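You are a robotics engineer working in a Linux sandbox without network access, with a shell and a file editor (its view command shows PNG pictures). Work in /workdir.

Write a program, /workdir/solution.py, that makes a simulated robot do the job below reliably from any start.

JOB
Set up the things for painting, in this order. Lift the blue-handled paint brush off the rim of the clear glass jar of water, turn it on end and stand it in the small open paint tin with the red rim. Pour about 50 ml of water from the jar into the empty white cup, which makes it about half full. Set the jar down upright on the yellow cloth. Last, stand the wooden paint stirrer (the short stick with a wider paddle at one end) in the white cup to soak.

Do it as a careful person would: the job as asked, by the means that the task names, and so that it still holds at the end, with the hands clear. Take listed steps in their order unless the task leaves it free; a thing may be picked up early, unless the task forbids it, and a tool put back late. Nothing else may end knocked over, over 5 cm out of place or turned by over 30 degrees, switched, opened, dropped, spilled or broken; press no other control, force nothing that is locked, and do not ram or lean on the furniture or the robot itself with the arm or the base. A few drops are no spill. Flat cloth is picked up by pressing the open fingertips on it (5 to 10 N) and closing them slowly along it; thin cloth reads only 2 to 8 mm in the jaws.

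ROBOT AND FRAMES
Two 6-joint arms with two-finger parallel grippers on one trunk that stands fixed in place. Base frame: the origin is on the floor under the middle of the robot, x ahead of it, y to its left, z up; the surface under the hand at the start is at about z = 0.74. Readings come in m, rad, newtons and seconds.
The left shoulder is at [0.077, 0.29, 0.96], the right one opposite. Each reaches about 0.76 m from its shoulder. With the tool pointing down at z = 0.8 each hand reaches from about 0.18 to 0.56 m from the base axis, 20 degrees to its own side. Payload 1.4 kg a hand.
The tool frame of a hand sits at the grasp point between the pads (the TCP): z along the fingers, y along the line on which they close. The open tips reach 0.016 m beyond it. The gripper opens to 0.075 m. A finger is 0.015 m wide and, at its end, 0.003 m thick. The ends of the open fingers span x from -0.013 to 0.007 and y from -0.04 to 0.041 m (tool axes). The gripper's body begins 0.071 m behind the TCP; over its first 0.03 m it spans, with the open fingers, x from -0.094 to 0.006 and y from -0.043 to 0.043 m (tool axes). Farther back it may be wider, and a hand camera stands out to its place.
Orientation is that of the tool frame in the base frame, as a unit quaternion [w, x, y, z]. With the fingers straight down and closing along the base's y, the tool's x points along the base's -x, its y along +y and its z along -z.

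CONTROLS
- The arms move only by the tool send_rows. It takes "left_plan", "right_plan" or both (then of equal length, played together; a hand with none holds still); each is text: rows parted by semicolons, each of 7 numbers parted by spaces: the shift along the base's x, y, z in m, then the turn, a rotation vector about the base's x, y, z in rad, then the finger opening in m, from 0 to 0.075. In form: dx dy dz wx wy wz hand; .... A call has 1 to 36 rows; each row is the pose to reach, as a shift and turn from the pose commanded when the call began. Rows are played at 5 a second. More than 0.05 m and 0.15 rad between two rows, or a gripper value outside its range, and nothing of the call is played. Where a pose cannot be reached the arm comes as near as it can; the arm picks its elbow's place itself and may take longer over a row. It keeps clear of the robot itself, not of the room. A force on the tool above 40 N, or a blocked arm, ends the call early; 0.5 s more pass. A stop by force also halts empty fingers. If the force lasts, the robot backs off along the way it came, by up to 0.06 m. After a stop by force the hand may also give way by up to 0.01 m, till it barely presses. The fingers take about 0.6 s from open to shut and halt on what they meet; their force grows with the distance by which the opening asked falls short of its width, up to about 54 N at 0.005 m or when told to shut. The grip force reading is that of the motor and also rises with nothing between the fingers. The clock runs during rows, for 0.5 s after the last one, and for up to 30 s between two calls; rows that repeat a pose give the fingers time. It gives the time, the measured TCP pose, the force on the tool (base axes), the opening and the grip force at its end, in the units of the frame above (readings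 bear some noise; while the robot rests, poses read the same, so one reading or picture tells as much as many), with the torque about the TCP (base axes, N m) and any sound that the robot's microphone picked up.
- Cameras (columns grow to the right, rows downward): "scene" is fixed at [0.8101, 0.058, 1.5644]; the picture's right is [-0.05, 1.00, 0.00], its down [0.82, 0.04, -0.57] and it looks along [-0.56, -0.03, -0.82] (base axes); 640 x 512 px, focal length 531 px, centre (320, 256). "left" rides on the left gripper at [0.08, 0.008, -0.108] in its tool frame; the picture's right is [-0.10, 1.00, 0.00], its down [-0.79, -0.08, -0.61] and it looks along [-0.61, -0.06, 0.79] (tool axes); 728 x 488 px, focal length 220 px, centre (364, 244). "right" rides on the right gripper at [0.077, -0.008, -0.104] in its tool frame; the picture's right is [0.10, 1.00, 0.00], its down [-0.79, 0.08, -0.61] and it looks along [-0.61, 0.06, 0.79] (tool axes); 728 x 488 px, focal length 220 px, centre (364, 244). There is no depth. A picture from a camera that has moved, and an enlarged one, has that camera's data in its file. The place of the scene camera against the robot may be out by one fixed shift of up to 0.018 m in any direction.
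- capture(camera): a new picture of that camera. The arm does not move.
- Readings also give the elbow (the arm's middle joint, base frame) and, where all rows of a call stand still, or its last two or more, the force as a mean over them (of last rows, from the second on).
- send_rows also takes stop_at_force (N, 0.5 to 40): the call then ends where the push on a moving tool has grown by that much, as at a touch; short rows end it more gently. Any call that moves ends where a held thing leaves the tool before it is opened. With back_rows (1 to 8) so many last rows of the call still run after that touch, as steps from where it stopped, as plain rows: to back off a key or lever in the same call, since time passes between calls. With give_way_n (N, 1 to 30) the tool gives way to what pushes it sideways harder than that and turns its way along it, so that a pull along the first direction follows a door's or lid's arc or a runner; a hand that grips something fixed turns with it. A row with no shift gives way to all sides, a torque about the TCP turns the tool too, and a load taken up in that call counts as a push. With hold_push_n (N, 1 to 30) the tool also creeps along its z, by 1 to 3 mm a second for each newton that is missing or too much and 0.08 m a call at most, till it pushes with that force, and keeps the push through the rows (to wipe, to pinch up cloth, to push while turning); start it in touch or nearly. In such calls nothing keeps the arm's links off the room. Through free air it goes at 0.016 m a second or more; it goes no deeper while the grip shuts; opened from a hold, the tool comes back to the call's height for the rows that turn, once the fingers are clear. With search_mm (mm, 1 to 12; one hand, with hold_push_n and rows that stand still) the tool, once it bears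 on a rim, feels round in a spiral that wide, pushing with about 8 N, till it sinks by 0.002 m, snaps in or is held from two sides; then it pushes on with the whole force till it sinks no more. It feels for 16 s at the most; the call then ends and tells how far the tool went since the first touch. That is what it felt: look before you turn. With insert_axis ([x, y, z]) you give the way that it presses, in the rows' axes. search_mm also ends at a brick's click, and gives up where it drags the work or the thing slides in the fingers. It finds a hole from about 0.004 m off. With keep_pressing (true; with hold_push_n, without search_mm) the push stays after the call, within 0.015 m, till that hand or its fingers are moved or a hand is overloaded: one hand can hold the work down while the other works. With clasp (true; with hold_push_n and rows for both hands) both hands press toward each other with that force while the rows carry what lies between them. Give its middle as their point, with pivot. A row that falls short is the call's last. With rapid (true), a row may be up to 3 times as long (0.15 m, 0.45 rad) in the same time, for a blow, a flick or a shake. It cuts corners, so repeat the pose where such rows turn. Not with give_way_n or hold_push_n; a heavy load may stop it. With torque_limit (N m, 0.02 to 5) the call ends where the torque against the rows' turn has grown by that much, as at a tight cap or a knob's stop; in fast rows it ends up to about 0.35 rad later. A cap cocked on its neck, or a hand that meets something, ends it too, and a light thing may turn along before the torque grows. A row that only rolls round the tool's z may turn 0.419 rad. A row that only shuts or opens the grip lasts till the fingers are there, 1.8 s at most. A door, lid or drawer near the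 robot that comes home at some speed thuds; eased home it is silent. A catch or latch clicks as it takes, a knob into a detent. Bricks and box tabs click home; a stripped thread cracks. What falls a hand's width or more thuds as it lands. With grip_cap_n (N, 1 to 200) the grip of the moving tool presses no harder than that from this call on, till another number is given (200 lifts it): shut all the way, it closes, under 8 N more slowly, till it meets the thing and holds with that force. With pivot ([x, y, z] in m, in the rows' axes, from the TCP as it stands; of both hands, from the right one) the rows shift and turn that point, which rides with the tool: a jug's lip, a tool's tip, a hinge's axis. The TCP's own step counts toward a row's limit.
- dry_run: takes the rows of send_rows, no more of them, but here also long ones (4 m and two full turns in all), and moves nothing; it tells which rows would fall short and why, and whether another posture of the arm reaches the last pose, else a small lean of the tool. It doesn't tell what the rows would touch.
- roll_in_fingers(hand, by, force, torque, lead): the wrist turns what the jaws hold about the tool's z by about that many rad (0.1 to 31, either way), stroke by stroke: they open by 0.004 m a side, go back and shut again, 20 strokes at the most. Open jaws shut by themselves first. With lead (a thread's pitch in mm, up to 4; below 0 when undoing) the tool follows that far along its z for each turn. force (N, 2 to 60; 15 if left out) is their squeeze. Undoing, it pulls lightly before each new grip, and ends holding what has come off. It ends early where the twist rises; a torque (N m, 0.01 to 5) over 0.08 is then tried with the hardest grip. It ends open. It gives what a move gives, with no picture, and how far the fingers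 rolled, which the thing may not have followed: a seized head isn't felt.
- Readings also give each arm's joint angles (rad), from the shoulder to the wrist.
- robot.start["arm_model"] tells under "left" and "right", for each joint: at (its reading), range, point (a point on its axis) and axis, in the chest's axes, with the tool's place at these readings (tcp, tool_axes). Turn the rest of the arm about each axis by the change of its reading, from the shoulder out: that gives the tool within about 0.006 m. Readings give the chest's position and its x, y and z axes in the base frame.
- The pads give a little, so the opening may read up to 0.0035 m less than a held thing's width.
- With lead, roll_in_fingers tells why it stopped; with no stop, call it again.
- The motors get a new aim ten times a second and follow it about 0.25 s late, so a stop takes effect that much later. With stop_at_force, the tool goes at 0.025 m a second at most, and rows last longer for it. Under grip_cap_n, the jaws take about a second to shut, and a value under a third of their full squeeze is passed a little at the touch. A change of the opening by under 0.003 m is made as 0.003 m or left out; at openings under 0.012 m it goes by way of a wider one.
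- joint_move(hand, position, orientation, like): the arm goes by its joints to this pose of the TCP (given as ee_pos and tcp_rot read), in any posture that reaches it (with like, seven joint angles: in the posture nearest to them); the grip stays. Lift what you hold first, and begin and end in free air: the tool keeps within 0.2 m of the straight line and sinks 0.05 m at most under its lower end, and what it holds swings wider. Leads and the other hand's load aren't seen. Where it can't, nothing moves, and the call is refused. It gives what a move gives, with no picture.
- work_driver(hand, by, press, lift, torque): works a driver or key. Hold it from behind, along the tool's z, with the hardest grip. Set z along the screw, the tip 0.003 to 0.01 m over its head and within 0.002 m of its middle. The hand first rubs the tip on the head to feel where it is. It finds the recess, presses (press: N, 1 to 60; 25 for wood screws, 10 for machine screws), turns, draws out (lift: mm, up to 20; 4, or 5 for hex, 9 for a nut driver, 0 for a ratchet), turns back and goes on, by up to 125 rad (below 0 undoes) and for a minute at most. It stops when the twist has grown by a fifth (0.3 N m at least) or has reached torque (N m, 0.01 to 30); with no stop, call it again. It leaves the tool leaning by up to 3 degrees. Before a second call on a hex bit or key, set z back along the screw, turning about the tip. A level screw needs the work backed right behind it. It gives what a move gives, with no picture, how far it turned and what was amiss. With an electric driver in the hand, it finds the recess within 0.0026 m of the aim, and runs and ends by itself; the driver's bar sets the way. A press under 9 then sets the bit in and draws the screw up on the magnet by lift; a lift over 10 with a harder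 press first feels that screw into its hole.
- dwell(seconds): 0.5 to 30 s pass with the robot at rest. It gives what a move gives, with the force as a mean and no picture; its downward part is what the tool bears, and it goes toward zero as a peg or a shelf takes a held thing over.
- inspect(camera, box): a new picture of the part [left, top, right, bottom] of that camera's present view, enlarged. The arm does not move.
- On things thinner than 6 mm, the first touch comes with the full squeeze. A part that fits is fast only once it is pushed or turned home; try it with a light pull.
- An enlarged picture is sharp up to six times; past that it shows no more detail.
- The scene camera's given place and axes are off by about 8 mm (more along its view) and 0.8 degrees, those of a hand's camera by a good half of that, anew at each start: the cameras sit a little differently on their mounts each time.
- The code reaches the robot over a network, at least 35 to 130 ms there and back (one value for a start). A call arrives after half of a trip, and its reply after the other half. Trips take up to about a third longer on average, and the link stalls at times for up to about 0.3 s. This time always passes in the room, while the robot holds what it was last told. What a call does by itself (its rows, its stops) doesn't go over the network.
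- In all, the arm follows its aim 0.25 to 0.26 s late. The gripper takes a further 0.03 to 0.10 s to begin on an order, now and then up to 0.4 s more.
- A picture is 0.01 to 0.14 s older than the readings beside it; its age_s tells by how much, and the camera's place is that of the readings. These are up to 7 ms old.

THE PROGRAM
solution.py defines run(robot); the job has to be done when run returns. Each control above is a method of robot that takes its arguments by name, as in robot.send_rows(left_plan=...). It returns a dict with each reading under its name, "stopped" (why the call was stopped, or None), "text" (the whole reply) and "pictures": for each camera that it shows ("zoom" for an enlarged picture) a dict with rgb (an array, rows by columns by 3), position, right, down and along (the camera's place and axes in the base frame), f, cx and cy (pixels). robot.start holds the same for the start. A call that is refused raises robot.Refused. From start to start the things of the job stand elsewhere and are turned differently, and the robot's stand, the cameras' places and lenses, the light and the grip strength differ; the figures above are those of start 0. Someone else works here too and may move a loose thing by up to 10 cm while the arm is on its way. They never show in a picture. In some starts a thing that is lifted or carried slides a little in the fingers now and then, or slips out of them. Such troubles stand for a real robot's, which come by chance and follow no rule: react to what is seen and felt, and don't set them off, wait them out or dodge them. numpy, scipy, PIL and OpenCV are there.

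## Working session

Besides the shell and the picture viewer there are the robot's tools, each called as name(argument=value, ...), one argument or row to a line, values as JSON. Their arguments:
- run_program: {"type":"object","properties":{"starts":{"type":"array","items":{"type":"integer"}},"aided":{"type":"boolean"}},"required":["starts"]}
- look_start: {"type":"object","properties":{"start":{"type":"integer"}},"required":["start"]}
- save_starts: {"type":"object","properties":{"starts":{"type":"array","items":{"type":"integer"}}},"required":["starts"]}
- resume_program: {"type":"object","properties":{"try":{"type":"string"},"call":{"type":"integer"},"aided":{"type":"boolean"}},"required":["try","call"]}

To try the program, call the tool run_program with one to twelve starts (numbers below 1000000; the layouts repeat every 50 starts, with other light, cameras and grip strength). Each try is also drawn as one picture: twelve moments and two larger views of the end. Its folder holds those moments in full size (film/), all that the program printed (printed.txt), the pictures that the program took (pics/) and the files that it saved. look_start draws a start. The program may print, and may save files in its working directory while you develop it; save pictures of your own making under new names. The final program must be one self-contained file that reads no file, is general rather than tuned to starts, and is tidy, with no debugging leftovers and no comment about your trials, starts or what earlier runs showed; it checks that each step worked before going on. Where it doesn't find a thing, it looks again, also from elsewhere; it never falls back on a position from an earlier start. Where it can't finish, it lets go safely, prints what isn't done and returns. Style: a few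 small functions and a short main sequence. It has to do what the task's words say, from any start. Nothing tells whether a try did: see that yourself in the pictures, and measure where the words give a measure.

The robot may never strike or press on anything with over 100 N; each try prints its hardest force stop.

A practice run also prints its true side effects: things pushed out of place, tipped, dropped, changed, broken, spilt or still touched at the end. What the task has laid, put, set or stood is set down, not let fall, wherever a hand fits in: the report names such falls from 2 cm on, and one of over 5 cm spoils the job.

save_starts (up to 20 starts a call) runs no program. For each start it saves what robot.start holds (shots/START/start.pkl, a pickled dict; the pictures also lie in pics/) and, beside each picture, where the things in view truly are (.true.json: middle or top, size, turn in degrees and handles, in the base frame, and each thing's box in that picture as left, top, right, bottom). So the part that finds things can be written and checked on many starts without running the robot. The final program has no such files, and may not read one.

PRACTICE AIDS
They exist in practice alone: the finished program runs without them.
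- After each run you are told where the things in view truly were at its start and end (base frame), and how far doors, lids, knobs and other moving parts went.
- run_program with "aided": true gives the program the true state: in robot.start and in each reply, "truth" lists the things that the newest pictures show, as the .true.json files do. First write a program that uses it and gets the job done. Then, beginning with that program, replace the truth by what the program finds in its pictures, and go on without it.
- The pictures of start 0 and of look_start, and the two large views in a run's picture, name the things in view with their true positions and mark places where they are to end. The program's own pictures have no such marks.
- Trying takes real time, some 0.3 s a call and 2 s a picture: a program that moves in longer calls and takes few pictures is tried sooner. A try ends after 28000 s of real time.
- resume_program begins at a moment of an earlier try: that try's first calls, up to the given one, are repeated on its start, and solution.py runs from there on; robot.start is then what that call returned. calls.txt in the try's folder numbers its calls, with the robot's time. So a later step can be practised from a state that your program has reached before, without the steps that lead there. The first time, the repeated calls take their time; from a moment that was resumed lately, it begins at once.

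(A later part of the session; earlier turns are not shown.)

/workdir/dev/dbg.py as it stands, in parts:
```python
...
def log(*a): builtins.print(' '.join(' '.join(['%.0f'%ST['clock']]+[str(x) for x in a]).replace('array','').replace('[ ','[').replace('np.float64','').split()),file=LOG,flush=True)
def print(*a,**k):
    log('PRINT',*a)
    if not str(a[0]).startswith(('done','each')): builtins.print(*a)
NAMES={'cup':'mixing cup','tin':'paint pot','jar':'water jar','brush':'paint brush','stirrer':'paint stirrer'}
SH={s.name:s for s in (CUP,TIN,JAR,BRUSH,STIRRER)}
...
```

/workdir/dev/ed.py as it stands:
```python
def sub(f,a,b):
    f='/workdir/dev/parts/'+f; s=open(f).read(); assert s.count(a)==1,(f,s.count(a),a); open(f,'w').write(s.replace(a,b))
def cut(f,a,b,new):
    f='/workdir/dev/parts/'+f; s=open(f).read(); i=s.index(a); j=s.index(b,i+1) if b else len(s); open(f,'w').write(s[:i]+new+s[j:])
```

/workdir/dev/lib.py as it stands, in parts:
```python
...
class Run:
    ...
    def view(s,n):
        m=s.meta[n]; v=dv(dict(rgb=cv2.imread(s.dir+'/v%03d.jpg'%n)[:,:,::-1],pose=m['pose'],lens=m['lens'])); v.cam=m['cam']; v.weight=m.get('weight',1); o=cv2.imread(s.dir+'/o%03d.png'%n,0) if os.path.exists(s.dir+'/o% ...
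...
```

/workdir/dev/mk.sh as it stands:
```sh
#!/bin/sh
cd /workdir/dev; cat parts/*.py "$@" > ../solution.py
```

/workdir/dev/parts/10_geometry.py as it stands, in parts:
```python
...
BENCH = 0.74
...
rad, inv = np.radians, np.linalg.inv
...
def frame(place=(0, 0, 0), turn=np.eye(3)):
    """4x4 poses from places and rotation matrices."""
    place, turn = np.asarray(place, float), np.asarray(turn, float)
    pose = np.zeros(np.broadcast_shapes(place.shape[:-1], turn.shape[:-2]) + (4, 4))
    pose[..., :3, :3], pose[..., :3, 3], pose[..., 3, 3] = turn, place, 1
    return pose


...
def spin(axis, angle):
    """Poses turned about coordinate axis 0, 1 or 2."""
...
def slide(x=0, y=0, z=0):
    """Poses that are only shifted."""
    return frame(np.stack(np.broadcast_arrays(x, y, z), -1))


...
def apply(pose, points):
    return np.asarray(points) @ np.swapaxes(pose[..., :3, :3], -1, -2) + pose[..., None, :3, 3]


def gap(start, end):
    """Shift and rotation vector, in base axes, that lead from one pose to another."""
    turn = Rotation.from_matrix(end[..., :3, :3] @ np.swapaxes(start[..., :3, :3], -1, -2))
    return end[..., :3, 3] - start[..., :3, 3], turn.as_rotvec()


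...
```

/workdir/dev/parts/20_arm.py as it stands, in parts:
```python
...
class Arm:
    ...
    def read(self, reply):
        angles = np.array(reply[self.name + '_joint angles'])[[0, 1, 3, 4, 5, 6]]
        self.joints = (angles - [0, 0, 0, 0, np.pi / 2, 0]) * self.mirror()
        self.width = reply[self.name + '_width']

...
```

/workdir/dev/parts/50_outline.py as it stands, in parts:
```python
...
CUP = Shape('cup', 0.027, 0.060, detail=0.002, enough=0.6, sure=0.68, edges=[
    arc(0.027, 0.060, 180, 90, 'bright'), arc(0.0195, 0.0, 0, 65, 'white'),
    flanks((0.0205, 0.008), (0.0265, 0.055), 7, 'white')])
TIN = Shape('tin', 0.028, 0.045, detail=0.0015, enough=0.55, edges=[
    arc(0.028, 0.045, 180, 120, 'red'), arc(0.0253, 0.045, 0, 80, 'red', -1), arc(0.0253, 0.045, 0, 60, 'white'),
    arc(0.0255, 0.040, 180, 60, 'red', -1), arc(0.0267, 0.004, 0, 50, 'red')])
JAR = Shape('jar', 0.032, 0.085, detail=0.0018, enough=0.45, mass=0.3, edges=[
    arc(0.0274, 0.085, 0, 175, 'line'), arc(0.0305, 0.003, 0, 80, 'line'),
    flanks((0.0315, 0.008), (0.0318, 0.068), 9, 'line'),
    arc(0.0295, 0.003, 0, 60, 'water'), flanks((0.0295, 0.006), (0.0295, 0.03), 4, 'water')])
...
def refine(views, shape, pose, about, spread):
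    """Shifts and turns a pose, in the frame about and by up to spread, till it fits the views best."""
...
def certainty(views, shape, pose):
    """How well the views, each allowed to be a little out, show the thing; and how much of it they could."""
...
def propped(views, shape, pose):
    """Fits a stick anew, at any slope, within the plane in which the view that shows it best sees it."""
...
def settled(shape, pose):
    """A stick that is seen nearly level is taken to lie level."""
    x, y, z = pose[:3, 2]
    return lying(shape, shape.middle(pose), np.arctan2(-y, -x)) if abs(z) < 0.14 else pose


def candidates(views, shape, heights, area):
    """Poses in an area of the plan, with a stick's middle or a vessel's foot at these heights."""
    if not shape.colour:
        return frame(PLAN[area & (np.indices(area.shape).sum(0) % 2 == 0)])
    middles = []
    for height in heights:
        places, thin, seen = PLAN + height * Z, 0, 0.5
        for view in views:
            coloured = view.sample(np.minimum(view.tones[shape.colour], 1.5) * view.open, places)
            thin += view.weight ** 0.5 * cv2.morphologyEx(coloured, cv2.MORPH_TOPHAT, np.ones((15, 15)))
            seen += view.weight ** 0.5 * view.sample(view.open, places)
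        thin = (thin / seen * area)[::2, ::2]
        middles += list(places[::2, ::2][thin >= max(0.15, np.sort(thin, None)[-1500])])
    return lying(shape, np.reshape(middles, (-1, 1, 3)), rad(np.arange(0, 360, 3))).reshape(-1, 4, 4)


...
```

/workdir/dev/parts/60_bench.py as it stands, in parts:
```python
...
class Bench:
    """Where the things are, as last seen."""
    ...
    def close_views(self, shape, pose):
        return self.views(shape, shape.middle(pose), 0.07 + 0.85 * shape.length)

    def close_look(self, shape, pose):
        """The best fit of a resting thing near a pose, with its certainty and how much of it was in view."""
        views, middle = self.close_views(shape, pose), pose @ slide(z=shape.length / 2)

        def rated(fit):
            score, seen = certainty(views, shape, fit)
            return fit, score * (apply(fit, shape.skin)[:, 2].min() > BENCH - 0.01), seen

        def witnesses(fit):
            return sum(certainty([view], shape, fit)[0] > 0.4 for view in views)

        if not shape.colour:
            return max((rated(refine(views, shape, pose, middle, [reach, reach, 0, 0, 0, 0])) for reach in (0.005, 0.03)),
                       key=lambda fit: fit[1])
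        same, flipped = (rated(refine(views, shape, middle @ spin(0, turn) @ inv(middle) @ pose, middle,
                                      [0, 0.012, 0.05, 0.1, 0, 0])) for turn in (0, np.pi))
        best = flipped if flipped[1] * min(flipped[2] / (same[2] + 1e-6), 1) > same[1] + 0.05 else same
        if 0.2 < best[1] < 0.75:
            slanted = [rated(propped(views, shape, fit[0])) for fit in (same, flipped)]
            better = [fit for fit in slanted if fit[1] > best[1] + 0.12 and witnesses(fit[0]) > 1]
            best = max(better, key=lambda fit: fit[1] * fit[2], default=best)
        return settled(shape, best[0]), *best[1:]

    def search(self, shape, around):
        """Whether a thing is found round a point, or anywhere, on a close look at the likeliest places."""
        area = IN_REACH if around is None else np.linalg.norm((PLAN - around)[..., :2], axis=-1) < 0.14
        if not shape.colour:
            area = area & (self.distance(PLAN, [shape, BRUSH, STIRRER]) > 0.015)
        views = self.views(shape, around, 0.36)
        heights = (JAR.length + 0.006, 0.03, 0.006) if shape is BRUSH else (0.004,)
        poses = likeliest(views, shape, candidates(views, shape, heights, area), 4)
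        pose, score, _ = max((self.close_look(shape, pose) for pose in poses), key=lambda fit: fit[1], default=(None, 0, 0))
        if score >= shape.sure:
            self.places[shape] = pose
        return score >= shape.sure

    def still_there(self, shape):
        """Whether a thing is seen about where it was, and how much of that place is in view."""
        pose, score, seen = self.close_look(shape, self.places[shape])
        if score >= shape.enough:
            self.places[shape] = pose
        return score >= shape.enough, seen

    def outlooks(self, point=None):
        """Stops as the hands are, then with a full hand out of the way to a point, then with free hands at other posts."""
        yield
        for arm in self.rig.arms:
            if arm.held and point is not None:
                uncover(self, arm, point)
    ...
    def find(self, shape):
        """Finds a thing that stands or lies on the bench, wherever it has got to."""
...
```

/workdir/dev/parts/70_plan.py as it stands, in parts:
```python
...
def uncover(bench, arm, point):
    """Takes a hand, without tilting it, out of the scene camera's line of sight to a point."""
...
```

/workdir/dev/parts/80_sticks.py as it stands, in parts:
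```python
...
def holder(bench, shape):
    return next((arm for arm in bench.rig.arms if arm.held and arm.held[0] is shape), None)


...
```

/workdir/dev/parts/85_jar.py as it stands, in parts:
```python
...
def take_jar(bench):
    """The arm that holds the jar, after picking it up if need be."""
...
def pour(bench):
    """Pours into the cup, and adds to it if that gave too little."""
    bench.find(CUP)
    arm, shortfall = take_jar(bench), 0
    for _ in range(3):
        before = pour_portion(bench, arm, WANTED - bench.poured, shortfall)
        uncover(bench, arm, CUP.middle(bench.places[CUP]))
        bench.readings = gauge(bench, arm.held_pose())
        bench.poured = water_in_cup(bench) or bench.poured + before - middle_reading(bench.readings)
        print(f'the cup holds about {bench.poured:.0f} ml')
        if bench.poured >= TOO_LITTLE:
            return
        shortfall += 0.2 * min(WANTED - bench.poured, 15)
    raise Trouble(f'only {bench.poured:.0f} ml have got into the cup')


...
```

```bash
cd /workdir/dev; cat > st1.py <<'E'
import glob,re,numpy as np,collections
R=[]
for f in sorted(glob.glob('/workdir/runs/0[456]*/log.txt')):
    seen={}
    for l in open(f):
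        m=re.match(r'(\d+) fit (cup|tin|jar) v(\d+) ([\d.-]+)/([\d.]+) \((.*?)\) d \[(.*?)\] (\d+) tilt (\d+) err \[(.*?)\] (\d+) ([\d.]+)',l)
        if not m or float(m[12])>0.745 or int(m[9])>0: continue
        cams={c[0]:tuple(map(float,c[1:].split('/'))) for c in m[6].split()}
        r=dict(run=f.split('/')[3],sh=m[2],v=int(m[3]),score=float(m[4]),seen=float(m[5]),cams=cams,err=np.array(m[10].split(),float)[:2],line=l.strip())
        k=(r['sh'],r['v'])
        if k not in seen or seen[k]['score']<r['score']: seen[k]=r
    R+=seen.values()
print(len(R))
single=lambda r:max(s/100*min(n/6,1) for s,n in r['cams'].values())
for sh,en in (('cup',.6),('tin',.55),('jar',.45)):
    Q=[r for r in R if r['sh']==sh]; wrong=[r for r in Q if np.linalg.norm(r['err'])>20]; right=[r for r in Q if np.linalg.norm(r['err'])<12]
    print(sh,len(right),len(wrong),'wrong single top',np.round(sorted(map(single,wrong))[-12:],2),'wrong all top',np.round(sorted(r['score'] for r in wrong)[-5:],2))
    for r in right:
        if r['score']<en+.03 : print('   low',r['run'],'%.2f'%single(r),r['line'][:95])
    ref={}; G=collections.defaultdict(list)
    for r in right:
        if r['run'] not in ref:
            if r['seen']>2.5: ref[r['run']]=r['err']
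            continue
        if r['score']<en: continue
        s=r['cams'].get('s',(0,0))[1]; hands=sum(v[1]>=4 for c,v in r['cams'].items() if c!='s')
        G[('scene>=7' if s>=7 else 'scene3-6' if s>=3 else 'scene<3',hands)].append(np.linalg.norm(r['err']-ref[r['run']]))
    for k in sorted(G): print('  ',k,len(G[k]),np.round(np.percentile(G[k],[50,90,100]),1))
E
python3 st1.py
```

```text
1712
cup 592 195 wrong single top [0.59 0.59 0.6  0.6  0.6  0.6  0.6  0.6  0.6  0.63 0.63 0.64] wrong all top [0.53 0.54 0.54 0.55 0.58]
   low 069_start229 0.84 255 fit cup v134 0.61/1.2 (s26/0 l84/6 r56/5) d [0.8 -2.9 0. ] 0 tilt 0 err [-5.1 -5.7 0. ] 0 0
   low 069_start229 0.92 364 fit cup v191 0.41/1.3 (s8/4 l92/9 r0/0) d [3.7 -6.1 0. ] 0 tilt 0 err [-2.2 -9.3 0. ] 0 0.7
   low 069_start229 0.92 364 fit cup v197 0.40/1.3 (s5/3 l92/9 r0/0) d [1.2 0.3 0. ] 0 tilt 0 err [-1.8 -9.7 0. ] 0 0.74
   low 069_start229 0.92 364 fit cup v203 0.40/1.3 (s5/3 l92/9 r0/0) d [-33.4 -19.2 0. ] 0 tilt 0 err [-1.9 -9.7 0. ] 0 
   ('scene3-6', 0) 6 [0.9 1.4 1.4]
   ('scene3-6', 1) 21 [1.1 1.6 2.5]
   ('scene3-6', 2) 14 [1.2 2.3 2.6]
   ('scene<3', 1) 10 [5.9 8.1 8.2]
   ('scene<3', 2) 6 [2.5 3.7 4. ]
   ('scene>=7', 0) 15 [1.1 2.2 3.5]
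   ('scene>=7', 1) 165 [0.8 2.1 3.3]
   ('scene>=7', 2) 287 [0.8 1.6 3.1]
tin 407 191 wrong single top [0.47 0.49 0.5  0.5  0.6  0.6  0.61 0.66 0.66 0.66 0.66 0.67] wrong all top [0.43 0.43 0.43 0.43 0.44]
   ('scene3-6', 1) 6 [0.8 1.2 1.3]
   ('scene<3', 1) 3 [5.2 7.3 7.8]
   ('scene>=7', 1) 74 [0.6 0.9 1.2]
   ('scene>=7', 2) 113 [0.5 1.2 2.4]
jar 250 4 wrong single top [0.2  0.3  0.43 0.52] wrong all top [0.16 0.22 0.25 0.45]
   ('scene3-6', 2) 16 [1.  1.9 3.5]
   ('scene<3', 2) 4 [3.2 5.9 7.1]
   ('scene>=7', 2) 139 [1.  2.3 4.2]
```

```bash
cd /workdir/dev; cp -r parts parts_bak13; cat > e13.py <<'E'
from ed import *
import re
f='parts/60_bench.py'; s=open(f).read()
a=s.index('    def close_look(self'); b=s.index('    def search(self')
s=s[:a]+s[b:]
s=s.replace("""        pose, score, _ = max((self.close_look(shape, pose) for pose in poses), key=lambda fit: fit[1], default=(None, 0, 0))
""","""        pose, score, _ = max((fit_resting(self.close_views(shape, pose), shape, pose) for pose in poses),
                             key=lambda fit: fit[1], default=(None, 0, 0))
""")
s=s.replace('''        """Whether a thing is seen about where it was, and how much of that place is in view."""
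        pose, score, seen = self.close_look(shape, self.places[shape])
        if score >= shape.enough:
            self.places[shape] = pose
''','''        """Whether a thing is seen about where it was, and how much of that place is in view.

        The hands' cameras alone are too far out to tell a small shift of the cup or the tin.
        """
        last = self.places[shape]
        views = self.close_views(shape, last)
        pose, score, seen = fit_resting(views, shape, last)
        rough = shape in (CUP, TIN) and certainty(views[:1], shape, pose)[1] < 0.3
        if score >= shape.enough and not (rough and np.linalg.norm(gap(last, pose)[0]) < 0.012):
            self.places[shape] = pose
''')
open(f,'w').write(s)
f='parts/50_outline.py'; s=open(f).read()
s=s.replace('''def candidates(views''','''def fit_vessel(views, shape, pose):
    """One very clear view of a vessel is enough; another may show it against something of its own colour."""
    middle = frame(shape.middle(pose))
    pose = max((refine(views, shape, pose, middle, [reach, reach, 0, 0, 0, 0]) for reach in (0.005, 0.03)),
               key=lambda fit: certainty(views, shape, fit)[0])
    score, seen = certainty(views, shape, pose)
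    return pose, max(score, *(certainty([view], shape, pose)[0] - 0.15 for view in views)), seen


def fit_stick(views, shape, pose):
    """A stick may lie either way round, or be propped up on something."""
    def rated(fit):
        score, seen = certainty(views, shape, fit)
        return fit, score * (apply(fit, shape.skin)[:, 2].min() > BENCH - 0.01), seen

    def witnesses(fit):
        return sum(certainty([view], shape, fit)[0] > 0.4 for view in views)

    middle = pose @ slide(z=shape.length / 2)
    same, flipped = (rated(refine(views, shape, middle @ spin(0, turn) @ inv(middle) @ pose, middle,
                                  [0, 0.012, 0.05, 0.1, 0, 0])) for turn in (0, np.pi))
    best = flipped if flipped[1] * min(flipped[2] / (same[2] + 1e-6), 1) > same[1] + 0.05 else same
    if 0.2 < best[1] < 0.75:
        slanted = [rated(propped(views, shape, fit[0])) for fit in (same, flipped)]
        better = [fit for fit in slanted if fit[1] > best[1] + 0.12 and witnesses(fit[0]) > 1]
        best = max(better, key=lambda fit: fit[1] * fit[2], default=best)
    return settled(shape, best[0]), *best[1:]


def fit_resting(views, shape, pose):
    """The best fit of a resting thing near a pose, with its certainty and how much of it was in view."""
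    return (fit_stick if shape.colour else fit_vessel)(views, shape, pose)


def candidates(views''')
open(f,'w').write(s)
f='parts/85_jar.py'; s=open(f).read()
s=s.replace('''    bench.find(CUP)
    arm, shortfall = take_jar(bench), 0
''','''    cup = bench.find(CUP)
    if holder(bench, JAR):
        uncover(bench, holder(bench, JAR), CUP.middle(cup))
        bench.find(CUP)
    arm, shortfall = take_jar(bench), 0
''')
open(f,'w').write(s)
E
python3 e13.py; diff -r parts_bak13 parts | grep -c '^[<>]'; grep -n "close_look" parts/* dbg.py
cat > t13.py <<'E'
exec(open('/workdir/dev/lib.py').read())
for run,ns in (('069_start229',(134,152,191,200,203,209,40,43)),('069_start221',(38,139,124,162))):
    r=Run(run)
    for n in ns:
        f=[f for f in r.fits if f['views'][0]==n][0]; V=[r.view(k) for k in f['views']]
        b=Bench(None); b.places[CUP]=f['prior']; b.close_views=lambda *a:V
        p,sc,se=fit_resting(V,CUP,f['prior']); out=b.still_there(CUP)
        print(run,n,'%.2f %.1f'%(sc,se),out[0],'fit',(p-f['prior'])[:2,3]*1e3,'kept',(b.places[CUP]-f['prior'])[:2,3]*1e3)
    for sh in ('stirrer','brush','jar','tin'):
        f=[f for f in r.fits if f['shape']==sh][0]; V=[r.view(k) for k in f['views']]; p,sc,se=fit_resting(V,SH[sh],f['prior']); print(sh,'%.2f %.1f'%(sc,se))
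E
python3 t13.py
```

```text
77
069_start229 134 0.67 1.2 True fit [ 0.9  -0.93] kept [0. 0.]
069_start229 152 0.94 1.1 True fit [ 0.53 -0.16] kept [ 0.53 -0.16]
069_start229 191 0.77 1.3 True fit [ 3.61 -6.01] kept [ 3.61 -6.01]
069_start229 200 0.18 1.7 False fit [-12.62  -8.21] kept [0. 0.]
069_start229 203 0.77 1.3 True fit [-33.42 -19.22] kept [-33.42 -19.22]
069_start229 209 0.77 1.0 True fit [ 3.98 -6.64] kept [0. 0.]
069_start229 40 0.33 3.0 False fit [0.51 1.07] kept [0. 0.]
069_start229 43 0.39 2.8 False fit [ 1.58 -2.11] kept [0. 0.]
stirrer 0.86 2.6
brush 0.81 3.0
jar 0.72 2.6
tin 0.97 3.0
069_start221 38 0.58 3.0 False fit [ 0.15 -0.1 ] kept [0. 0.]
069_start221 139 0.91 1.1 True fit [-6.93  3.75] kept [0. 0.]
069_start221 124 0.95 2.3 True fit [ 0.82 -0.61] kept [ 0.82 -0.61]
069_start221 162 0.87 3.0 True fit [ 5.8  -3.33] kept [ 5.8  -3.33]
stirrer 0.67 1.5
brush 0.81 3.0
jar 0.84 2.5
tin 0.95 2.0
```

```bash
cd /workdir/dev; sed -i 's/certainty(views\[:1\], shape, pose)\[1\] < 0.3/certainty(views[:1], shape, pose)[0] < 0.4/' parts/60_bench.py; python3 t13.py | grep start; ./mk.sh; cp ../solution.py final_v3.py; cp -r parts parts_bak14; python3 - <<'E'
import ast,builtins
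src=open('/workdir/solution.py').read(); t=ast.parse(src); g={}; exec(src,g)
names={n.id for n in ast.walk(t) if isinstance(n,ast.Name) and isinstance(n.ctx,ast.Load)}
stored={n.id for n in ast.walk(t) if isinstance(n,ast.Name) and isinstance(n.ctx,ast.Store)}|{a.arg for n in ast.walk(t) if isinstance(n,ast.arguments) for a in n.args+([n.vararg] if n.vararg else [])+([n.kwarg] if n.kwarg else [])}|{n.name for n in ast.walk(t) if isinstance(n,(ast.FunctionDef,ast.ExceptHandler))}
print('undefined',names-stored-set(g)-set(dir(builtins))); print('unused',[k for k in g if k not in names and not k.startswith('__')])
E
sed -n '/def still_there/,/return score/p' ../solution.py; md5sum ../solution.py
```

```text
069_start229 134 0.67 1.2 True fit [ 0.9  -0.93] kept [0. 0.]
069_start229 152 0.94 1.1 True fit [ 0.53 -0.16] kept [ 0.53 -0.16]
069_start229 191 0.77 1.3 True fit [ 3.61 -6.01] kept [0. 0.]
069_start229 200 0.18 1.7 False fit [-12.62  -8.21] kept [0. 0.]
069_start229 203 0.77 1.3 True fit [-33.42 -19.22] kept [-33.42 -19.22]
069_start229 209 0.77 1.0 True fit [ 3.98 -6.64] kept [0. 0.]
069_start229 40 0.33 3.0 False fit [0.51 1.07] kept [0. 0.]
069_start229 43 0.39 2.8 False fit [ 1.58 -2.11] kept [0. 0.]
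069_start221 38 0.58 3.0 False fit [ 0.15 -0.1 ] kept [0. 0.]
069_start221 139 0.91 1.1 True fit [-6.93  3.75] kept [0. 0.]
069_start221 124 0.95 2.3 True fit [ 0.82 -0.61] kept [ 0.82 -0.61]
069_start221 162 0.87 3.0 True fit [ 5.8  -3.33] kept [ 5.8  -3.33]
undefined set()
unused ['run']
    def still_there(self, shape):
        """Whether a thing is seen about where it was, and how much of that place is in view.

        The hands' cameras alone are too far out to tell a small shift of the cup or the tin.
        """
        last = self.places[shape]
        views = self.close_views(shape, last)
        pose, score, seen = fit_resting(views, shape, last)
        rough = shape in (CUP, TIN) and certainty(views[:1], shape, pose)[0] < 0.4
        if score >= shape.enough and not (rough and np.linalg.norm(gap(last, pose)[0]) < 0.012):
            self.places[shape] = pose
        return score >= shape.enough, seen
e401144e1dfe5f65a5e7d2360d15f5c6  ../solution.py
```

run_program(
  starts=[303,308,312,316,321,325,329,334,337,345],
)

```text
start 303: the program ran to its end; ended at 431 s after 379 calls; force stops 0; side effects: none; picture: runs/070_start303/film.png
truly, at the start (base frame, m): paint brush middle [0.406, 0.071, 0.83], turned -90.0 degrees; paint pot middle [0.412, 0.245, 0.763], turned -86.0 degrees; water jar middle [0.405, 0.07, 0.782], turned -90.0 degrees; mixing cup middle [0.401, -0.033, 0.77], turned 71.0 degrees; yellow duster middle [0.623, 0.106, 0.74], its own corners [[0.523, 0.21, 0.741], [0.517, 0.012, 0.741], [0.716, 0.006, 0.742], [0.722, 0.203, 0.741]], 100% lying open; paint stirrer middle [0.278, -0.077, 0.744], turned -8.0 degrees; stray screw middle [0.482, -0.107, 0.742], turned -106.0 degrees; model skip middle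 [0.53, -0.045, 0.763], turned 0.0 degrees; spare wheel middle [0.52, -0.295, 0.751], turned -90.0 degrees; model timber middle [0.585, -0.188, 0.747], turned -85.0 degrees; spare floor panel middle [0.545, 0.4, 0.744], turned -90.0 degrees; model timber middle [0.61, -0.125, 0.747], turned -104.0 degrees
truly, at the end (base frame, m): paint brush middle [0.419, 0.261, 0.823], turned -107.0 degrees; paint pot middle [0.413, 0.245, 0.763], turned -86.0 degrees; water jar middle [0.574, 0.076, 0.783], turned -75.0 degrees; mixing cup middle [0.4, -0.033, 0.77], turned 70.0 degrees; yellow duster middle [0.623, 0.106, 0.74], its own corners [[0.523, 0.21, 0.741], [0.517, 0.012, 0.741], [0.716, 0.006, 0.742], [0.722, 0.203, 0.741]], 100% lying open; paint stirrer middle [0.393, -0.017, 0.798], turned -72.0 degrees; near cab door middle [0.225, -0.595, 0.899], turned to 0.0 degrees (shut 0.0, open 80.0); far cab door middle [0.399, -0.595, 0.899], turned to 0.0 degrees (shut 0.0, open 80.0); model truck middle [0.312, -0.807, 0.885], turned -90.0 degrees; spare wheel middle [0.52, -0.295, 0.751], turned -90.0 degrees; green battery middle [0.53, -0.4, 0.75], turned -86.0 degrees; spare floor panel middle [0.545, 0.4, 0.744], turned -90.0 degrees
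truly, parts that move: far cab door turns from 0 (shut) to 80 (open) degrees: 0 at the start, 0 to 0 on the way, 0 at the end; near cab door turns from 0 (shut) to 80 (open) degrees: 0 at the start, 0 to 0 on the way, 0 at the end; truck front wheels turns from 0 (shut) to 360 (open) degrees: -0 at the start, -0 to -0 on the way, -0 at the end
done: stand the brush in the tin
the cup holds about 52 ml
done: pour 50 ml of water into the cup
done: set the jar on the cloth
the stirrer has slipped out of the fingers; trying again
the stirrer had to be laid where it is easier to take; trying again
done: stand the stirrer in the cup

start 308: the program ran to its end; ended at 371 s after 309 calls; force stops 0; side effects: none; picture: runs/070_start308/film.png
truly, at the start (base frame, m): paint brush middle [0.456, 0.121, 0.83], turned -90.0 degrees; paint pot middle [0.393, 0.256, 0.763], turned -140.0 degrees; water jar middle [0.455, 0.12, 0.782], turned -90.0 degrees; mixing cup middle [0.459, 0.035, 0.77], turned 131.0 degrees; yellow duster middle [0.673, 0.156, 0.74], its own corners [[0.573, 0.26, 0.741], [0.567, 0.062, 0.741], [0.766, 0.056, 0.742], [0.772, 0.253, 0.741]], 100% lying open; paint stirrer middle [0.373, -0.167, 0.744], turned -19.0 degrees; model skip middle [0.58, 0.005, 0.763], turned 0.0 degrees; spare wheel middle [0.57, -0.245, 0.751], turned -90.0 degrees; spare floor panel middle [0.595, 0.45, 0.744], turned -90.0 degrees
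truly, at the end (base frame, m): paint brush middle [0.4, 0.272, 0.823], turned -106.0 degrees; paint pot middle [0.394, 0.257, 0.763], turned -140.0 degrees; water jar middle [0.649, 0.152, 0.783], turned -75.0 degrees; mixing cup middle [0.459, 0.035, 0.77], turned 131.0 degrees; yellow duster middle [0.673, 0.156, 0.74], its own corners [[0.573, 0.26, 0.741], [0.567, 0.062, 0.741], [0.766, 0.056, 0.742], [0.772, 0.253, 0.741]], 100% lying open; paint stirrer middle [0.471, 0.022, 0.798], turned 138.0 degrees; near cab door middle [0.275, -0.545, 0.899], turned to 0.0 degrees (shut 0.0, open 80.0); far cab door middle [0.449, -0.545, 0.899], turned to 0.0 degrees (shut 0.0, open 80.0); model truck middle [0.362, -0.757, 0.885], turned -90.0 degrees; truck front wheels middle [0.362, -0.565, 0.783], turned to -0.0 degrees (shut 0.0, open 360.0)
truly, parts that move: near cab door turns from 0 (shut) to 80 (open) degrees: 0 at the start, 0 to 0 on the way, 0 at the end; far cab door turns from 0 (shut) to 80 (open) degrees: 0 at the start, 0 to 0 on the way, 0 at the end; truck front wheels turns from 0 (shut) to 360 (open) degrees: -0 at the start, -0 to -0 on the way, -0 at the end
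done: stand the brush in the tin
the cup holds about 48 ml
done: pour 50 ml of water into the cup
done: set the jar on the cloth
done: stand the stirrer in the cup

start 312: the program ran to its end; ended at 372 s after 316 calls; force stops 0; side effects: none; picture: runs/070_start312/film.png
truly, at the start (base frame, m): paint brush middle [0.406, 0.071, 0.83], turned -90.0 degrees; paint pot middle [0.425, 0.235, 0.763], turned -31.0 degrees; water jar middle [0.405, 0.07, 0.782], turned -90.0 degrees; mixing cup middle [0.402, -0.034, 0.77], turned 48.0 degrees; yellow duster middle [0.623, 0.106, 0.74], its own corners [[0.523, 0.21, 0.741], [0.517, 0.012, 0.741], [0.716, 0.006, 0.742], [0.722, 0.203, 0.741]], 100% lying open; paint stirrer middle [0.314, -0.228, 0.744], turned -80.0 degrees; model skip middle [0.53, -0.045, 0.763], turned 0.0 degrees; stray screw middle [0.48, 0.305, 0.742], turned -35.0 degrees; spare floor panel middle [0.545, 0.4, 0.744], turned -90.0 degrees; loading ramp middle [0.52, 0.627, 0.746], turned -90.0 degrees; spare wheel middle [0.52, -0.295, 0.751], turned -90.0 degrees; model timber middle [0.585, -0.188, 0.747], turned -85.0 degrees; model timber middle [0.61, -0.125, 0.747], turned -104.0 degrees; model timber middle [0.6, -0.21, 0.747], turned -86.0 degrees
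truly, at the end (base frame, m): paint brush middle [0.442, 0.243, 0.823], turned 47.0 degrees; paint pot middle [0.429, 0.236, 0.763], turned -30.0 degrees; water jar middle [0.579, 0.08, 0.783], turned -135.0 degrees; mixing cup middle [0.402, -0.034, 0.77], turned 47.0 degrees; yellow duster middle [0.623, 0.106, 0.74], its own corners [[0.523, 0.21, 0.741], [0.517, 0.012, 0.741], [0.716, 0.006, 0.742], [0.722, 0.203, 0.741]], 100% lying open; paint stirrer middle [0.4, -0.017, 0.797], turned -82.0 degrees; near cab door middle [0.225, -0.595, 0.899], turned to 0.0 degrees (shut 0.0, open 80.0); far cab door middle [0.399, -0.595, 0.899], turned to 0.0 degrees (shut 0.0, open 80.0); stray screw middle [0.48, 0.305, 0.742], turned -35.0 degrees; model truck middle [0.312, -0.807, 0.885], turned -90.0 degrees; truck front wheels middle [0.312, -0.615, 0.783], turned to -0.0 degrees (shut 0.0, open 360.0); spare wheel middle [0.52, -0.295, 0.751], turned -90.0 degrees; green battery middle [0.53, -0.4, 0.75], turned -86.0 degrees; spare floor panel middle [0.545, 0.4, 0.744], turned -90.0 degrees
truly, parts that move: near cab door turns from 0 (shut) to 80 (open) degrees: 0 at the start, 0 to 0 on the way, 0 at the end; far cab door turns from 0 (shut) to 80 (open) degrees: 0 at the start, 0 to 0 on the way, 0 at the end; truck front wheels turns from 0 (shut) to 360 (open) degrees: -0 at the start, -0 to -0 on the way, -0 at the end
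done: stand the brush in the tin
the cup holds about 51 ml
done: pour 50 ml of water into the cup
done: set the jar on the cloth
done: stand the stirrer in the cup

start 316: the program ran to its end; ended at 341 s after 300 calls; force stops 0; side effects: none; picture: runs/070_start316/film.png
truly, at the start (base frame, m): paint brush middle [0.406, 0.121, 0.83], turned -90.0 degrees; paint pot middle [0.371, 0.197, 0.763], turned 94.0 degrees; water jar middle [0.405, 0.12, 0.782], turned -90.0 degrees; mixing cup middle [0.424, 0.011, 0.77], turned 96.0 degrees; yellow duster middle [0.623, 0.156, 0.74], its own corners [[0.523, 0.26, 0.741], [0.517, 0.062, 0.741], [0.716, 0.056, 0.742], [0.722, 0.253, 0.741]], 100% lying open; paint stirrer middle [0.344, -0.084, 0.744], turned 68.0 degrees; model skip middle [0.53, 0.005, 0.763], turned 0.0 degrees; spare wheel middle [0.52, -0.245, 0.751], turned -90.0 degrees; spare floor panel middle [0.545, 0.45, 0.744], turned -90.0 degrees; model timber middle [0.585, -0.138, 0.747], turned -85.0 degrees; model timber middle [0.61, -0.075, 0.747], turned -104.0 degrees; model timber middle [0.6, -0.16, 0.747], turned -86.0 degrees
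truly, at the end (base frame, m): paint brush middle [0.402, 0.173, 0.808], turned 136.0 degrees; paint pot middle [0.37, 0.2, 0.763], turned 96.0 degrees; water jar middle [0.616, 0.169, 0.783], turned -100.0 degrees; mixing cup middle [0.424, 0.011, 0.77], turned 96.0 degrees; yellow duster middle [0.623, 0.156, 0.74], its own corners [[0.523, 0.26, 0.741], [0.517, 0.062, 0.741], [0.716, 0.056, 0.742], [0.722, 0.253, 0.741]], 100% lying open; paint stirrer middle [0.439, 0.001, 0.797], turned 148.0 degrees; near cab door middle [0.225, -0.545, 0.899], turned to 0.0 degrees (shut 0.0, open 80.0); far cab door middle [0.399, -0.545, 0.899], turned to 0.0 degrees (shut 0.0, open 80.0); model truck middle [0.312, -0.757, 0.885], turned -90.0 degrees; spare wheel middle [0.52, -0.245, 0.751], turned -90.0 degrees; green battery middle [0.53, -0.35, 0.75], turned -86.0 degrees; stray screw middle [0.491, -0.181, 0.742], turned 20.0 degrees
truly, parts that move: far cab door turns from 0 (shut) to 80 (open) degrees: 0 at the start, 0 to 0 on the way, 0 at the end; near cab door turns from 0 (shut) to 80 (open) degrees: 0 at the start, 0 to 0 on the way, 0 at the end; truck front wheels turns from 0 (shut) to 360 (open) degrees: -0 at the start, -0 to -0 on the way, -0 at the end; charger start button slides from 0 (shut) to 2 (open) mm: -0 at the start, -0 to -0 on the way, -0 at the end
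done: stand the brush in the tin
the cup holds about 45 ml
done: pour 50 ml of water into the cup
done: set the jar on the cloth
done: stand the stirrer in the cup

start 321: the program ran to its end; ended at 355 s after 295 calls; force stops 0; side effects: none; picture: runs/070_start321/film.png
truly, at the start (base frame, m): paint brush middle [0.356, 0.071, 0.83], turned -90.0 degrees; paint pot middle [0.322, 0.309, 0.763], turned 75.0 degrees; water jar middle [0.355, 0.07, 0.782], turned -90.0 degrees; mixing cup middle [0.369, -0.07, 0.77], turned -45.0 degrees; yellow duster middle [0.573, 0.106, 0.74], its own corners [[0.473, 0.21, 0.741], [0.467, 0.012, 0.741], [0.666, 0.006, 0.742], [0.672, 0.203, 0.741]], 100% lying open; paint stirrer middle [0.271, -0.242, 0.744], turned 111.0 degrees; model skip middle [0.48, -0.045, 0.763], turned 0.0 degrees; spare wheel middle [0.47, -0.295, 0.751], turned -90.0 degrees; model timber middle [0.535, -0.188, 0.747], turned -85.0 degrees; model timber middle [0.56, -0.125, 0.747], turned -104.0 degrees; model timber middle [0.55, -0.21, 0.747], turned -86.0 degrees; cup of nuts middle [0.605, -0.035, 0.77], turned -90.0 degrees; green battery middle [0.48, -0.4, 0.75], turned -86.0 degrees; model pallet middle [0.575, -0.305, 0.745], turned -99.0 degrees; spare floor panel middle [0.495, 0.4, 0.744], turned -90.0 degrees
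truly, at the end (base frame, m): paint brush middle [0.331, 0.325, 0.823], turned -108.0 degrees; paint pot middle [0.325, 0.311, 0.763], turned 76.0 degrees; water jar middle [0.569, 0.113, 0.783], turned -138.0 degrees; mixing cup middle [0.369, -0.07, 0.77], turned -44.0 degrees; yellow duster middle [0.573, 0.106, 0.74], its own corners [[0.473, 0.21, 0.741], [0.467, 0.012, 0.741], [0.666, 0.006, 0.742], [0.672, 0.203, 0.741]], 100% lying open; paint stirrer middle [0.371, -0.053, 0.797], turned -95.0 degrees; far cab door middle [0.349, -0.595, 0.899], turned to 0.0 degrees (shut 0.0, open 80.0); spare wheel middle [0.47, -0.295, 0.751], turned -90.0 degrees; model truck middle [0.262, -0.807, 0.885], turned -90.0 degrees; green battery middle [0.48, -0.4, 0.75], turned -86.0 degrees; spare floor panel middle [0.495, 0.4, 0.744], turned -90.0 degrees; stray screw middle [0.432, -0.107, 0.742], turned -106.0 degrees
truly, parts that move: far cab door turns from 0 (shut) to 80 (open) degrees: 0 at the start, 0 to 0 on the way, 0 at the end; near cab door turns from 0 (shut) to 80 (open) degrees: 0 at the start, 0 to 0 on the way, 0 at the end; charger start button slides from 0 (shut) to 2 (open) mm: -0 at the start, -0 to -0 on the way, -0 at the end
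the brush has turned in the fingers; trying again
done: stand the brush in the tin
the cup holds about 46 ml
done: pour 50 ml of water into the cup
done: set the jar on the cloth
done: stand the stirrer in the cup

start 325: the program ran to its end; ended at 371 s after 309 calls; force stops 0; side effects: none; picture: runs/070_start325/film.png
truly, at the start (base frame, m): paint brush middle [0.456, 0.071, 0.83], turned -90.0 degrees; paint pot middle [0.376, 0.143, 0.763], turned 159.0 degrees; water jar middle [0.455, 0.07, 0.782], turned -90.0 degrees; mixing cup middle [0.432, -0.056, 0.77], turned -120.0 degrees; yellow duster middle [0.673, 0.106, 0.74], its own corners [[0.573, 0.21, 0.741], [0.567, 0.012, 0.741], [0.766, 0.006, 0.742], [0.772, 0.203, 0.741]], 100% lying open; paint stirrer middle [0.407, -0.259, 0.744], turned 54.0 degrees; model skip middle [0.58, -0.045, 0.763], turned 0.0 degrees; spare wheel middle [0.57, -0.295, 0.751], turned -90.0 degrees; model timber middle [0.635, -0.188, 0.747], turned -85.0 degrees; model timber middle [0.65, -0.21, 0.747], turned -86.0 degrees; model timber middle [0.66, -0.125, 0.747], turned -104.0 degrees
truly, at the end (base frame, m): paint brush middle [0.374, 0.128, 0.823], turned 99.0 degrees; paint pot middle [0.376, 0.142, 0.763], turned 159.0 degrees; water jar middle [0.632, 0.082, 0.783], turned -105.0 degrees; mixing cup middle [0.432, -0.056, 0.77], turned -120.0 degrees; yellow duster middle [0.673, 0.106, 0.74], its own corners [[0.573, 0.21, 0.741], [0.567, 0.012, 0.741], [0.766, 0.006, 0.742], [0.772, 0.203, 0.741]], 100% lying open; paint stirrer middle [0.43, -0.039, 0.798], turned -83.0 degrees; near cab door middle [0.275, -0.595, 0.899], turned to 0.0 degrees (shut 0.0, open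 80.0); far cab door middle [0.449, -0.595, 0.899], turned to 0.0 degrees (shut 0.0, open 80.0); model truck middle [0.362, -0.807, 0.885], turned -90.0 degrees; truck front wheels middle [0.362, -0.615, 0.783], turned to -0.0 degrees (shut 0.0, open 360.0)
truly, parts that move: far cab door turns from 0 (shut) to 80 (open) degrees: 0 at the start, 0 to 0 on the way, 0 at the end; truck front wheels turns from 0 (shut) to 360 (open) degrees: -0 at the start, -0 to -0 on the way, -0 at the end; near cab door turns from 0 (shut) to 80 (open) degrees: 0 at the start, 0 to 0 on the way, 0 at the end
done: stand the brush in the tin
the cup holds about 49 ml
done: pour 50 ml of water into the cup
done: set the jar on the cloth
done: stand the stirrer in the cup

start 329: the program ran to its end; ended at 418 s after 368 calls; force stops 0; side effects: none; picture: runs/070_start329/film.png
truly, at the start (base frame, m): paint brush middle [0.52, -0.016, 0.83], turned -45.0 degrees; paint pot middle [0.37, 0.079, 0.763], turned -39.0 degrees; water jar middle [0.52, -0.017, 0.782], turned -45.0 degrees; mixing cup middle [0.525, -0.144, 0.77], turned 130.0 degrees; yellow duster middle [0.648, 0.162, 0.74], its own corners [[0.504, 0.165, 0.741], [0.64, 0.021, 0.741], [0.785, 0.157, 0.742], [0.649, 0.301, 0.741]], 100% lying open; paint stirrer middle [0.599, -0.276, 0.744], turned -78.0 degrees; stray screw middle [0.262, 0.323, 0.742], turned -66.0 degrees; spare floor panel middle [0.385, 0.315, 0.744], turned -45.0 degrees
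truly, at the end (base frame, m): paint brush middle [0.368, 0.065, 0.823], turned 89.0 degrees; paint pot middle [0.37, 0.078, 0.763], turned -39.0 degrees; water jar middle [0.587, 0.165, 0.783], turned -32.0 degrees; mixing cup middle [0.526, -0.144, 0.77], turned 131.0 degrees; yellow duster middle [0.648, 0.162, 0.74], its own corners [[0.504, 0.165, 0.741], [0.64, 0.021, 0.741], [0.785, 0.157, 0.742], [0.649, 0.3, 0.741]], 100% lying open; paint stirrer middle [0.543, -0.149, 0.798], turned 170.0 degrees; stray screw middle [0.262, 0.323, 0.742], turned -66.0 degrees; spare floor panel middle [0.385, 0.315, 0.744], turned -45.0 degrees; loading ramp middle [0.207, 0.458, 0.746], turned -45.0 degrees; plywood bracket blank middle [0.332, 0.481, 0.742], turned -58.0 degrees; sanding block middle [0.435, 0.456, 0.753], turned 43.0 degrees; red bracket blank middle [0.307, 0.559, 0.742], turned -21.0 degrees; white bracket blank middle [0.23, 0.583, 0.742], turned -45.0 degrees; drill switch middle [0.418, 0.552, 0.754], turned to -0.0 degrees (shut 0.0, open 24.0); drill chuck middle [0.437, 0.649, 0.861], turned to 0.0 degrees (shut 0.0, open 360.0); drill feed handle middle [0.471, 0.68, 0.969], slid to -0.0 (shut 0.0, open 0.03)
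truly, parts that move: drill switch turns from 0 (shut) to 24 (open) degrees: -0 at the start, -0 to -0 on the way, -0 at the end; drill chuck turns from 0 (shut) to 360 (open) degrees: 0 at the start, 0 to 0 on the way, 0 at the end; drill feed handle slides from 0 (shut) to 30 (open) mm: -0 at the start, -0 to -0 on the way, -0 at the end; charger start button slides from 0 (shut) to 2 (open) mm: -0 at the start, -0 to -0 on the way, -0 at the end
done: stand the brush in the tin
the cup holds about 53 ml
done: pour 50 ml of water into the cup
done: set the jar on the cloth
the stirrer is not where it was; trying again
the fingers missed the stirrer; trying again
done: stand the stirrer in the cup

start 334: the program ran to its end; ended at 392 s after 430 calls; force stops 0; side effects: water jar tipped; mixing cup tipped; spilled 124 ml or g; mixing cup was pushed out of place; water jar was dropped, not set down; something was spilt; picture: runs/070_start334/film.png
truly, at the start (base frame, m): paint brush middle [0.456, 0.121, 0.83], turned -90.0 degrees; paint pot middle [0.425, 0.334, 0.763], turned 155.0 degrees; water jar middle [0.455, 0.12, 0.782], turned -90.0 degrees; mixing cup middle [0.462, -0.061, 0.77], turned 103.0 degrees; yellow duster middle [0.673, 0.156, 0.74], its own corners [[0.573, 0.26, 0.741], [0.567, 0.062, 0.741], [0.766, 0.056, 0.742], [0.772, 0.253, 0.741]], 100% lying open; paint stirrer middle [0.373, -0.138, 0.744], turned 59.0 degrees; model skip middle [0.58, 0.005, 0.763], turned 0.0 degrees; spare wheel middle [0.57, -0.245, 0.751], turned -90.0 degrees
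truly, at the end (base frame, m): paint brush middle [0.439, 0.348, 0.823], turned -123.0 degrees; paint pot middle [0.429, 0.336, 0.763], turned 157.0 degrees; water jar middle [0.456, -0.02, 0.772], turned 52.0 degrees; mixing cup middle [0.361, -0.197, 0.763], turned 158.0 degrees; yellow duster middle [0.673, 0.156, 0.74], its own corners [[0.573, 0.26, 0.741], [0.567, 0.062, 0.741], [0.766, 0.056, 0.742], [0.772, 0.253, 0.741]], 100% lying open; paint stirrer middle [0.367, -0.147, 0.744], turned 53.0 degrees; near cab door middle [0.275, -0.545, 0.899], turned to 0.0 degrees (shut 0.0, open 80.0); far cab door middle [0.449, -0.545, 0.899], turned to 0.0 degrees (shut 0.0, open 80.0); model truck middle [0.362, -0.757, 0.885], turned -90.0 degrees; truck front wheels middle [0.362, -0.565, 0.783], turned to -0.0 degrees (shut 0.0, open 360.0)
truly, parts that move: truck front wheels turns from 0 (shut) to 360 (open) degrees: -0 at the start, -0 to -0 on the way, -0 at the end; far cab door turns from 0 (shut) to 80 (open) degrees: 0 at the start, 0 to 0 on the way, 0 at the end; near cab door turns from 0 (shut) to 80 (open) degrees: 0 at the start, 0 to 0 on the way, 0 at the end
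done: stand the brush in the tin
the jar has slipped out of the fingers; trying again
stopping: the cup is not to be seen
not done: pour 50 ml of water into the cup
not done: set the jar on the cloth
not done: stand the stirrer in the cup

start 337: the program ran to its end; ended at 430 s after 366 calls; force stops 0; side effects: none; picture: runs/070_start337/film.png
truly, at the start (base frame, m): paint brush middle [0.52, -0.016, 0.83], turned -45.0 degrees; paint pot middle [0.361, 0.014, 0.763], turned 86.0 degrees; water jar middle [0.52, -0.017, 0.782], turned -45.0 degrees; mixing cup middle [0.593, -0.078, 0.77], turned -70.0 degrees; yellow duster middle [0.648, 0.162, 0.74], its own corners [[0.504, 0.165, 0.741], [0.64, 0.021, 0.741], [0.785, 0.157, 0.742], [0.649, 0.301, 0.741]], 100% lying open; paint stirrer middle [0.604, -0.239, 0.744], turned -100.0 degrees; spare floor panel middle [0.385, 0.315, 0.744], turned -45.0 degrees
truly, at the end (base frame, m): paint brush middle [0.369, 0.034, 0.823], turned 90.0 degrees; paint pot middle [0.365, 0.02, 0.763], turned 87.0 degrees; water jar middle [0.592, 0.165, 0.783], turned -33.0 degrees; mixing cup middle [0.593, -0.078, 0.77], turned -70.0 degrees; yellow duster middle [0.648, 0.162, 0.74], its own corners [[0.504, 0.164, 0.741], [0.64, 0.021, 0.741], [0.785, 0.157, 0.742], [0.649, 0.3, 0.741]], 100% lying open; paint stirrer middle [0.61, -0.084, 0.798], turned 155.0 degrees; stray screw middle [0.262, 0.323, 0.742], turned -66.0 degrees; spare floor panel middle [0.385, 0.315, 0.744], turned -45.0 degrees; loading ramp middle [0.207, 0.458, 0.746], turned -45.0 degrees; plywood bracket blank middle [0.332, 0.481, 0.742], turned -58.0 degrees; sanding block middle [0.435, 0.456, 0.753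], turned 43.0 degrees; red bracket blank middle [0.307, 0.559, 0.742], turned -21.0 degrees; white bracket blank middle [0.23, 0.583, 0.742], turned -45.0 degrees; drill switch middle [0.418, 0.552, 0.754], turned to -0.0 degrees (shut 0.0, open 24.0); drill chuck middle [0.437, 0.649, 0.861], turned to 0.0 degrees (shut 0.0, open 360.0); drill feed handle middle [0.471, 0.68, 0.969], slid to -0.0 (shut 0.0, open 0.03)
truly, parts that move: drill switch turns from 0 (shut) to 24 (open) degrees: -0 at the start, -0 to -0 on the way, -0 at the end; drill chuck turns from 0 (shut) to 360 (open) degrees: 0 at the start, 0 to 0 on the way, 0 at the end; drill feed handle slides from 0 (shut) to 30 (open) mm: -0 at the start, -0 to -0 on the way, -0 at the end; charger start button slides from 0 (shut) to 2 (open) mm: -0 at the start, -0 to -0 on the way, -0 at the end
done: stand the brush in the tin
the cup holds about 51 ml
done: pour 50 ml of water into the cup
done: set the jar on the cloth
the fingers missed the stirrer; trying again
the fingers missed the stirrer; trying again
done: stand the stirrer in the cup

start 345: the program ran to its end; ended at 368 s after 335 calls; force stops 0; side effects: none; picture: runs/070_start345/film.png
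truly, at the start (base frame, m): paint brush middle [0.406, 0.021, 0.83], turned -90.0 degrees; paint pot middle [0.37, 0.125, 0.763], turned -123.0 degrees; water jar middle [0.405, 0.02, 0.782], turned -90.0 degrees; mixing cup middle [0.39, -0.058, 0.77], turned -14.0 degrees; yellow duster middle [0.623, 0.056, 0.74], its own corners [[0.523, 0.16, 0.741], [0.517, -0.038, 0.741], [0.716, -0.044, 0.742], [0.722, 0.153, 0.741]], 100% lying open; paint stirrer middle [0.335, -0.195, 0.744], turned -85.0 degrees; stray screw middle [0.482, -0.157, 0.742], turned -106.0 degrees; model skip middle [0.53, -0.095, 0.763], turned 0.0 degrees; model timber middle [0.585, -0.238, 0.747], turned -85.0 degrees; spare wheel middle [0.52, -0.345, 0.751], turned -90.0 degrees; model timber middle [0.61, -0.175, 0.747], turned -104.0 degrees; model timber middle [0.6, -0.26, 0.747], turned -86.0 degrees; cup of nuts middle [0.655, -0.085, 0.77], turned -90.0 degrees
truly, at the end (base frame, m): paint brush middle [0.367, 0.153, 0.823], turned -77.0 degrees; paint pot middle [0.371, 0.13, 0.763], turned -123.0 degrees; water jar middle [0.592, 0.039, 0.783], turned -164.0 degrees; mixing cup middle [0.328, -0.046, 0.77], turned -10.0 degrees; yellow duster middle [0.623, 0.056, 0.74], its own corners [[0.523, 0.16, 0.741], [0.517, -0.038, 0.741], [0.716, -0.044, 0.742], [0.722, 0.153, 0.741]], 100% lying open; paint stirrer middle [0.319, -0.061, 0.798], turned 57.0 degrees; near cab door middle [0.225, -0.645, 0.899], turned to 0.0 degrees (shut 0.0, open 80.0); far cab door middle [0.399, -0.645, 0.899], turned to 0.0 degrees (shut 0.0, open 80.0); stray screw middle [0.48, 0.255, 0.742], turned -35.0 degrees; spare wheel middle [0.52, -0.345, 0.751], turned -90.0 degrees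; stray screw middle [0.482, -0.157, 0.742], turned -106.0 degrees; spare floor panel middle [0.545, 0.35, 0.744], turned -90.0 degrees
truly, parts that move: far cab door turns from 0 (shut) to 80 (open) degrees: 0 at the start, 0 to 0 on the way, 0 at the end; near cab door turns from 0 (shut) to 80 (open) degrees: 0 at the start, 0 to 0 on the way, 0 at the end
done: stand the brush in the tin
the cup is not where it was; trying again
the cup holds about 43 ml
done: pour 50 ml of water into the cup
done: set the jar on the cloth
done: stand the stirrer in the cup
```

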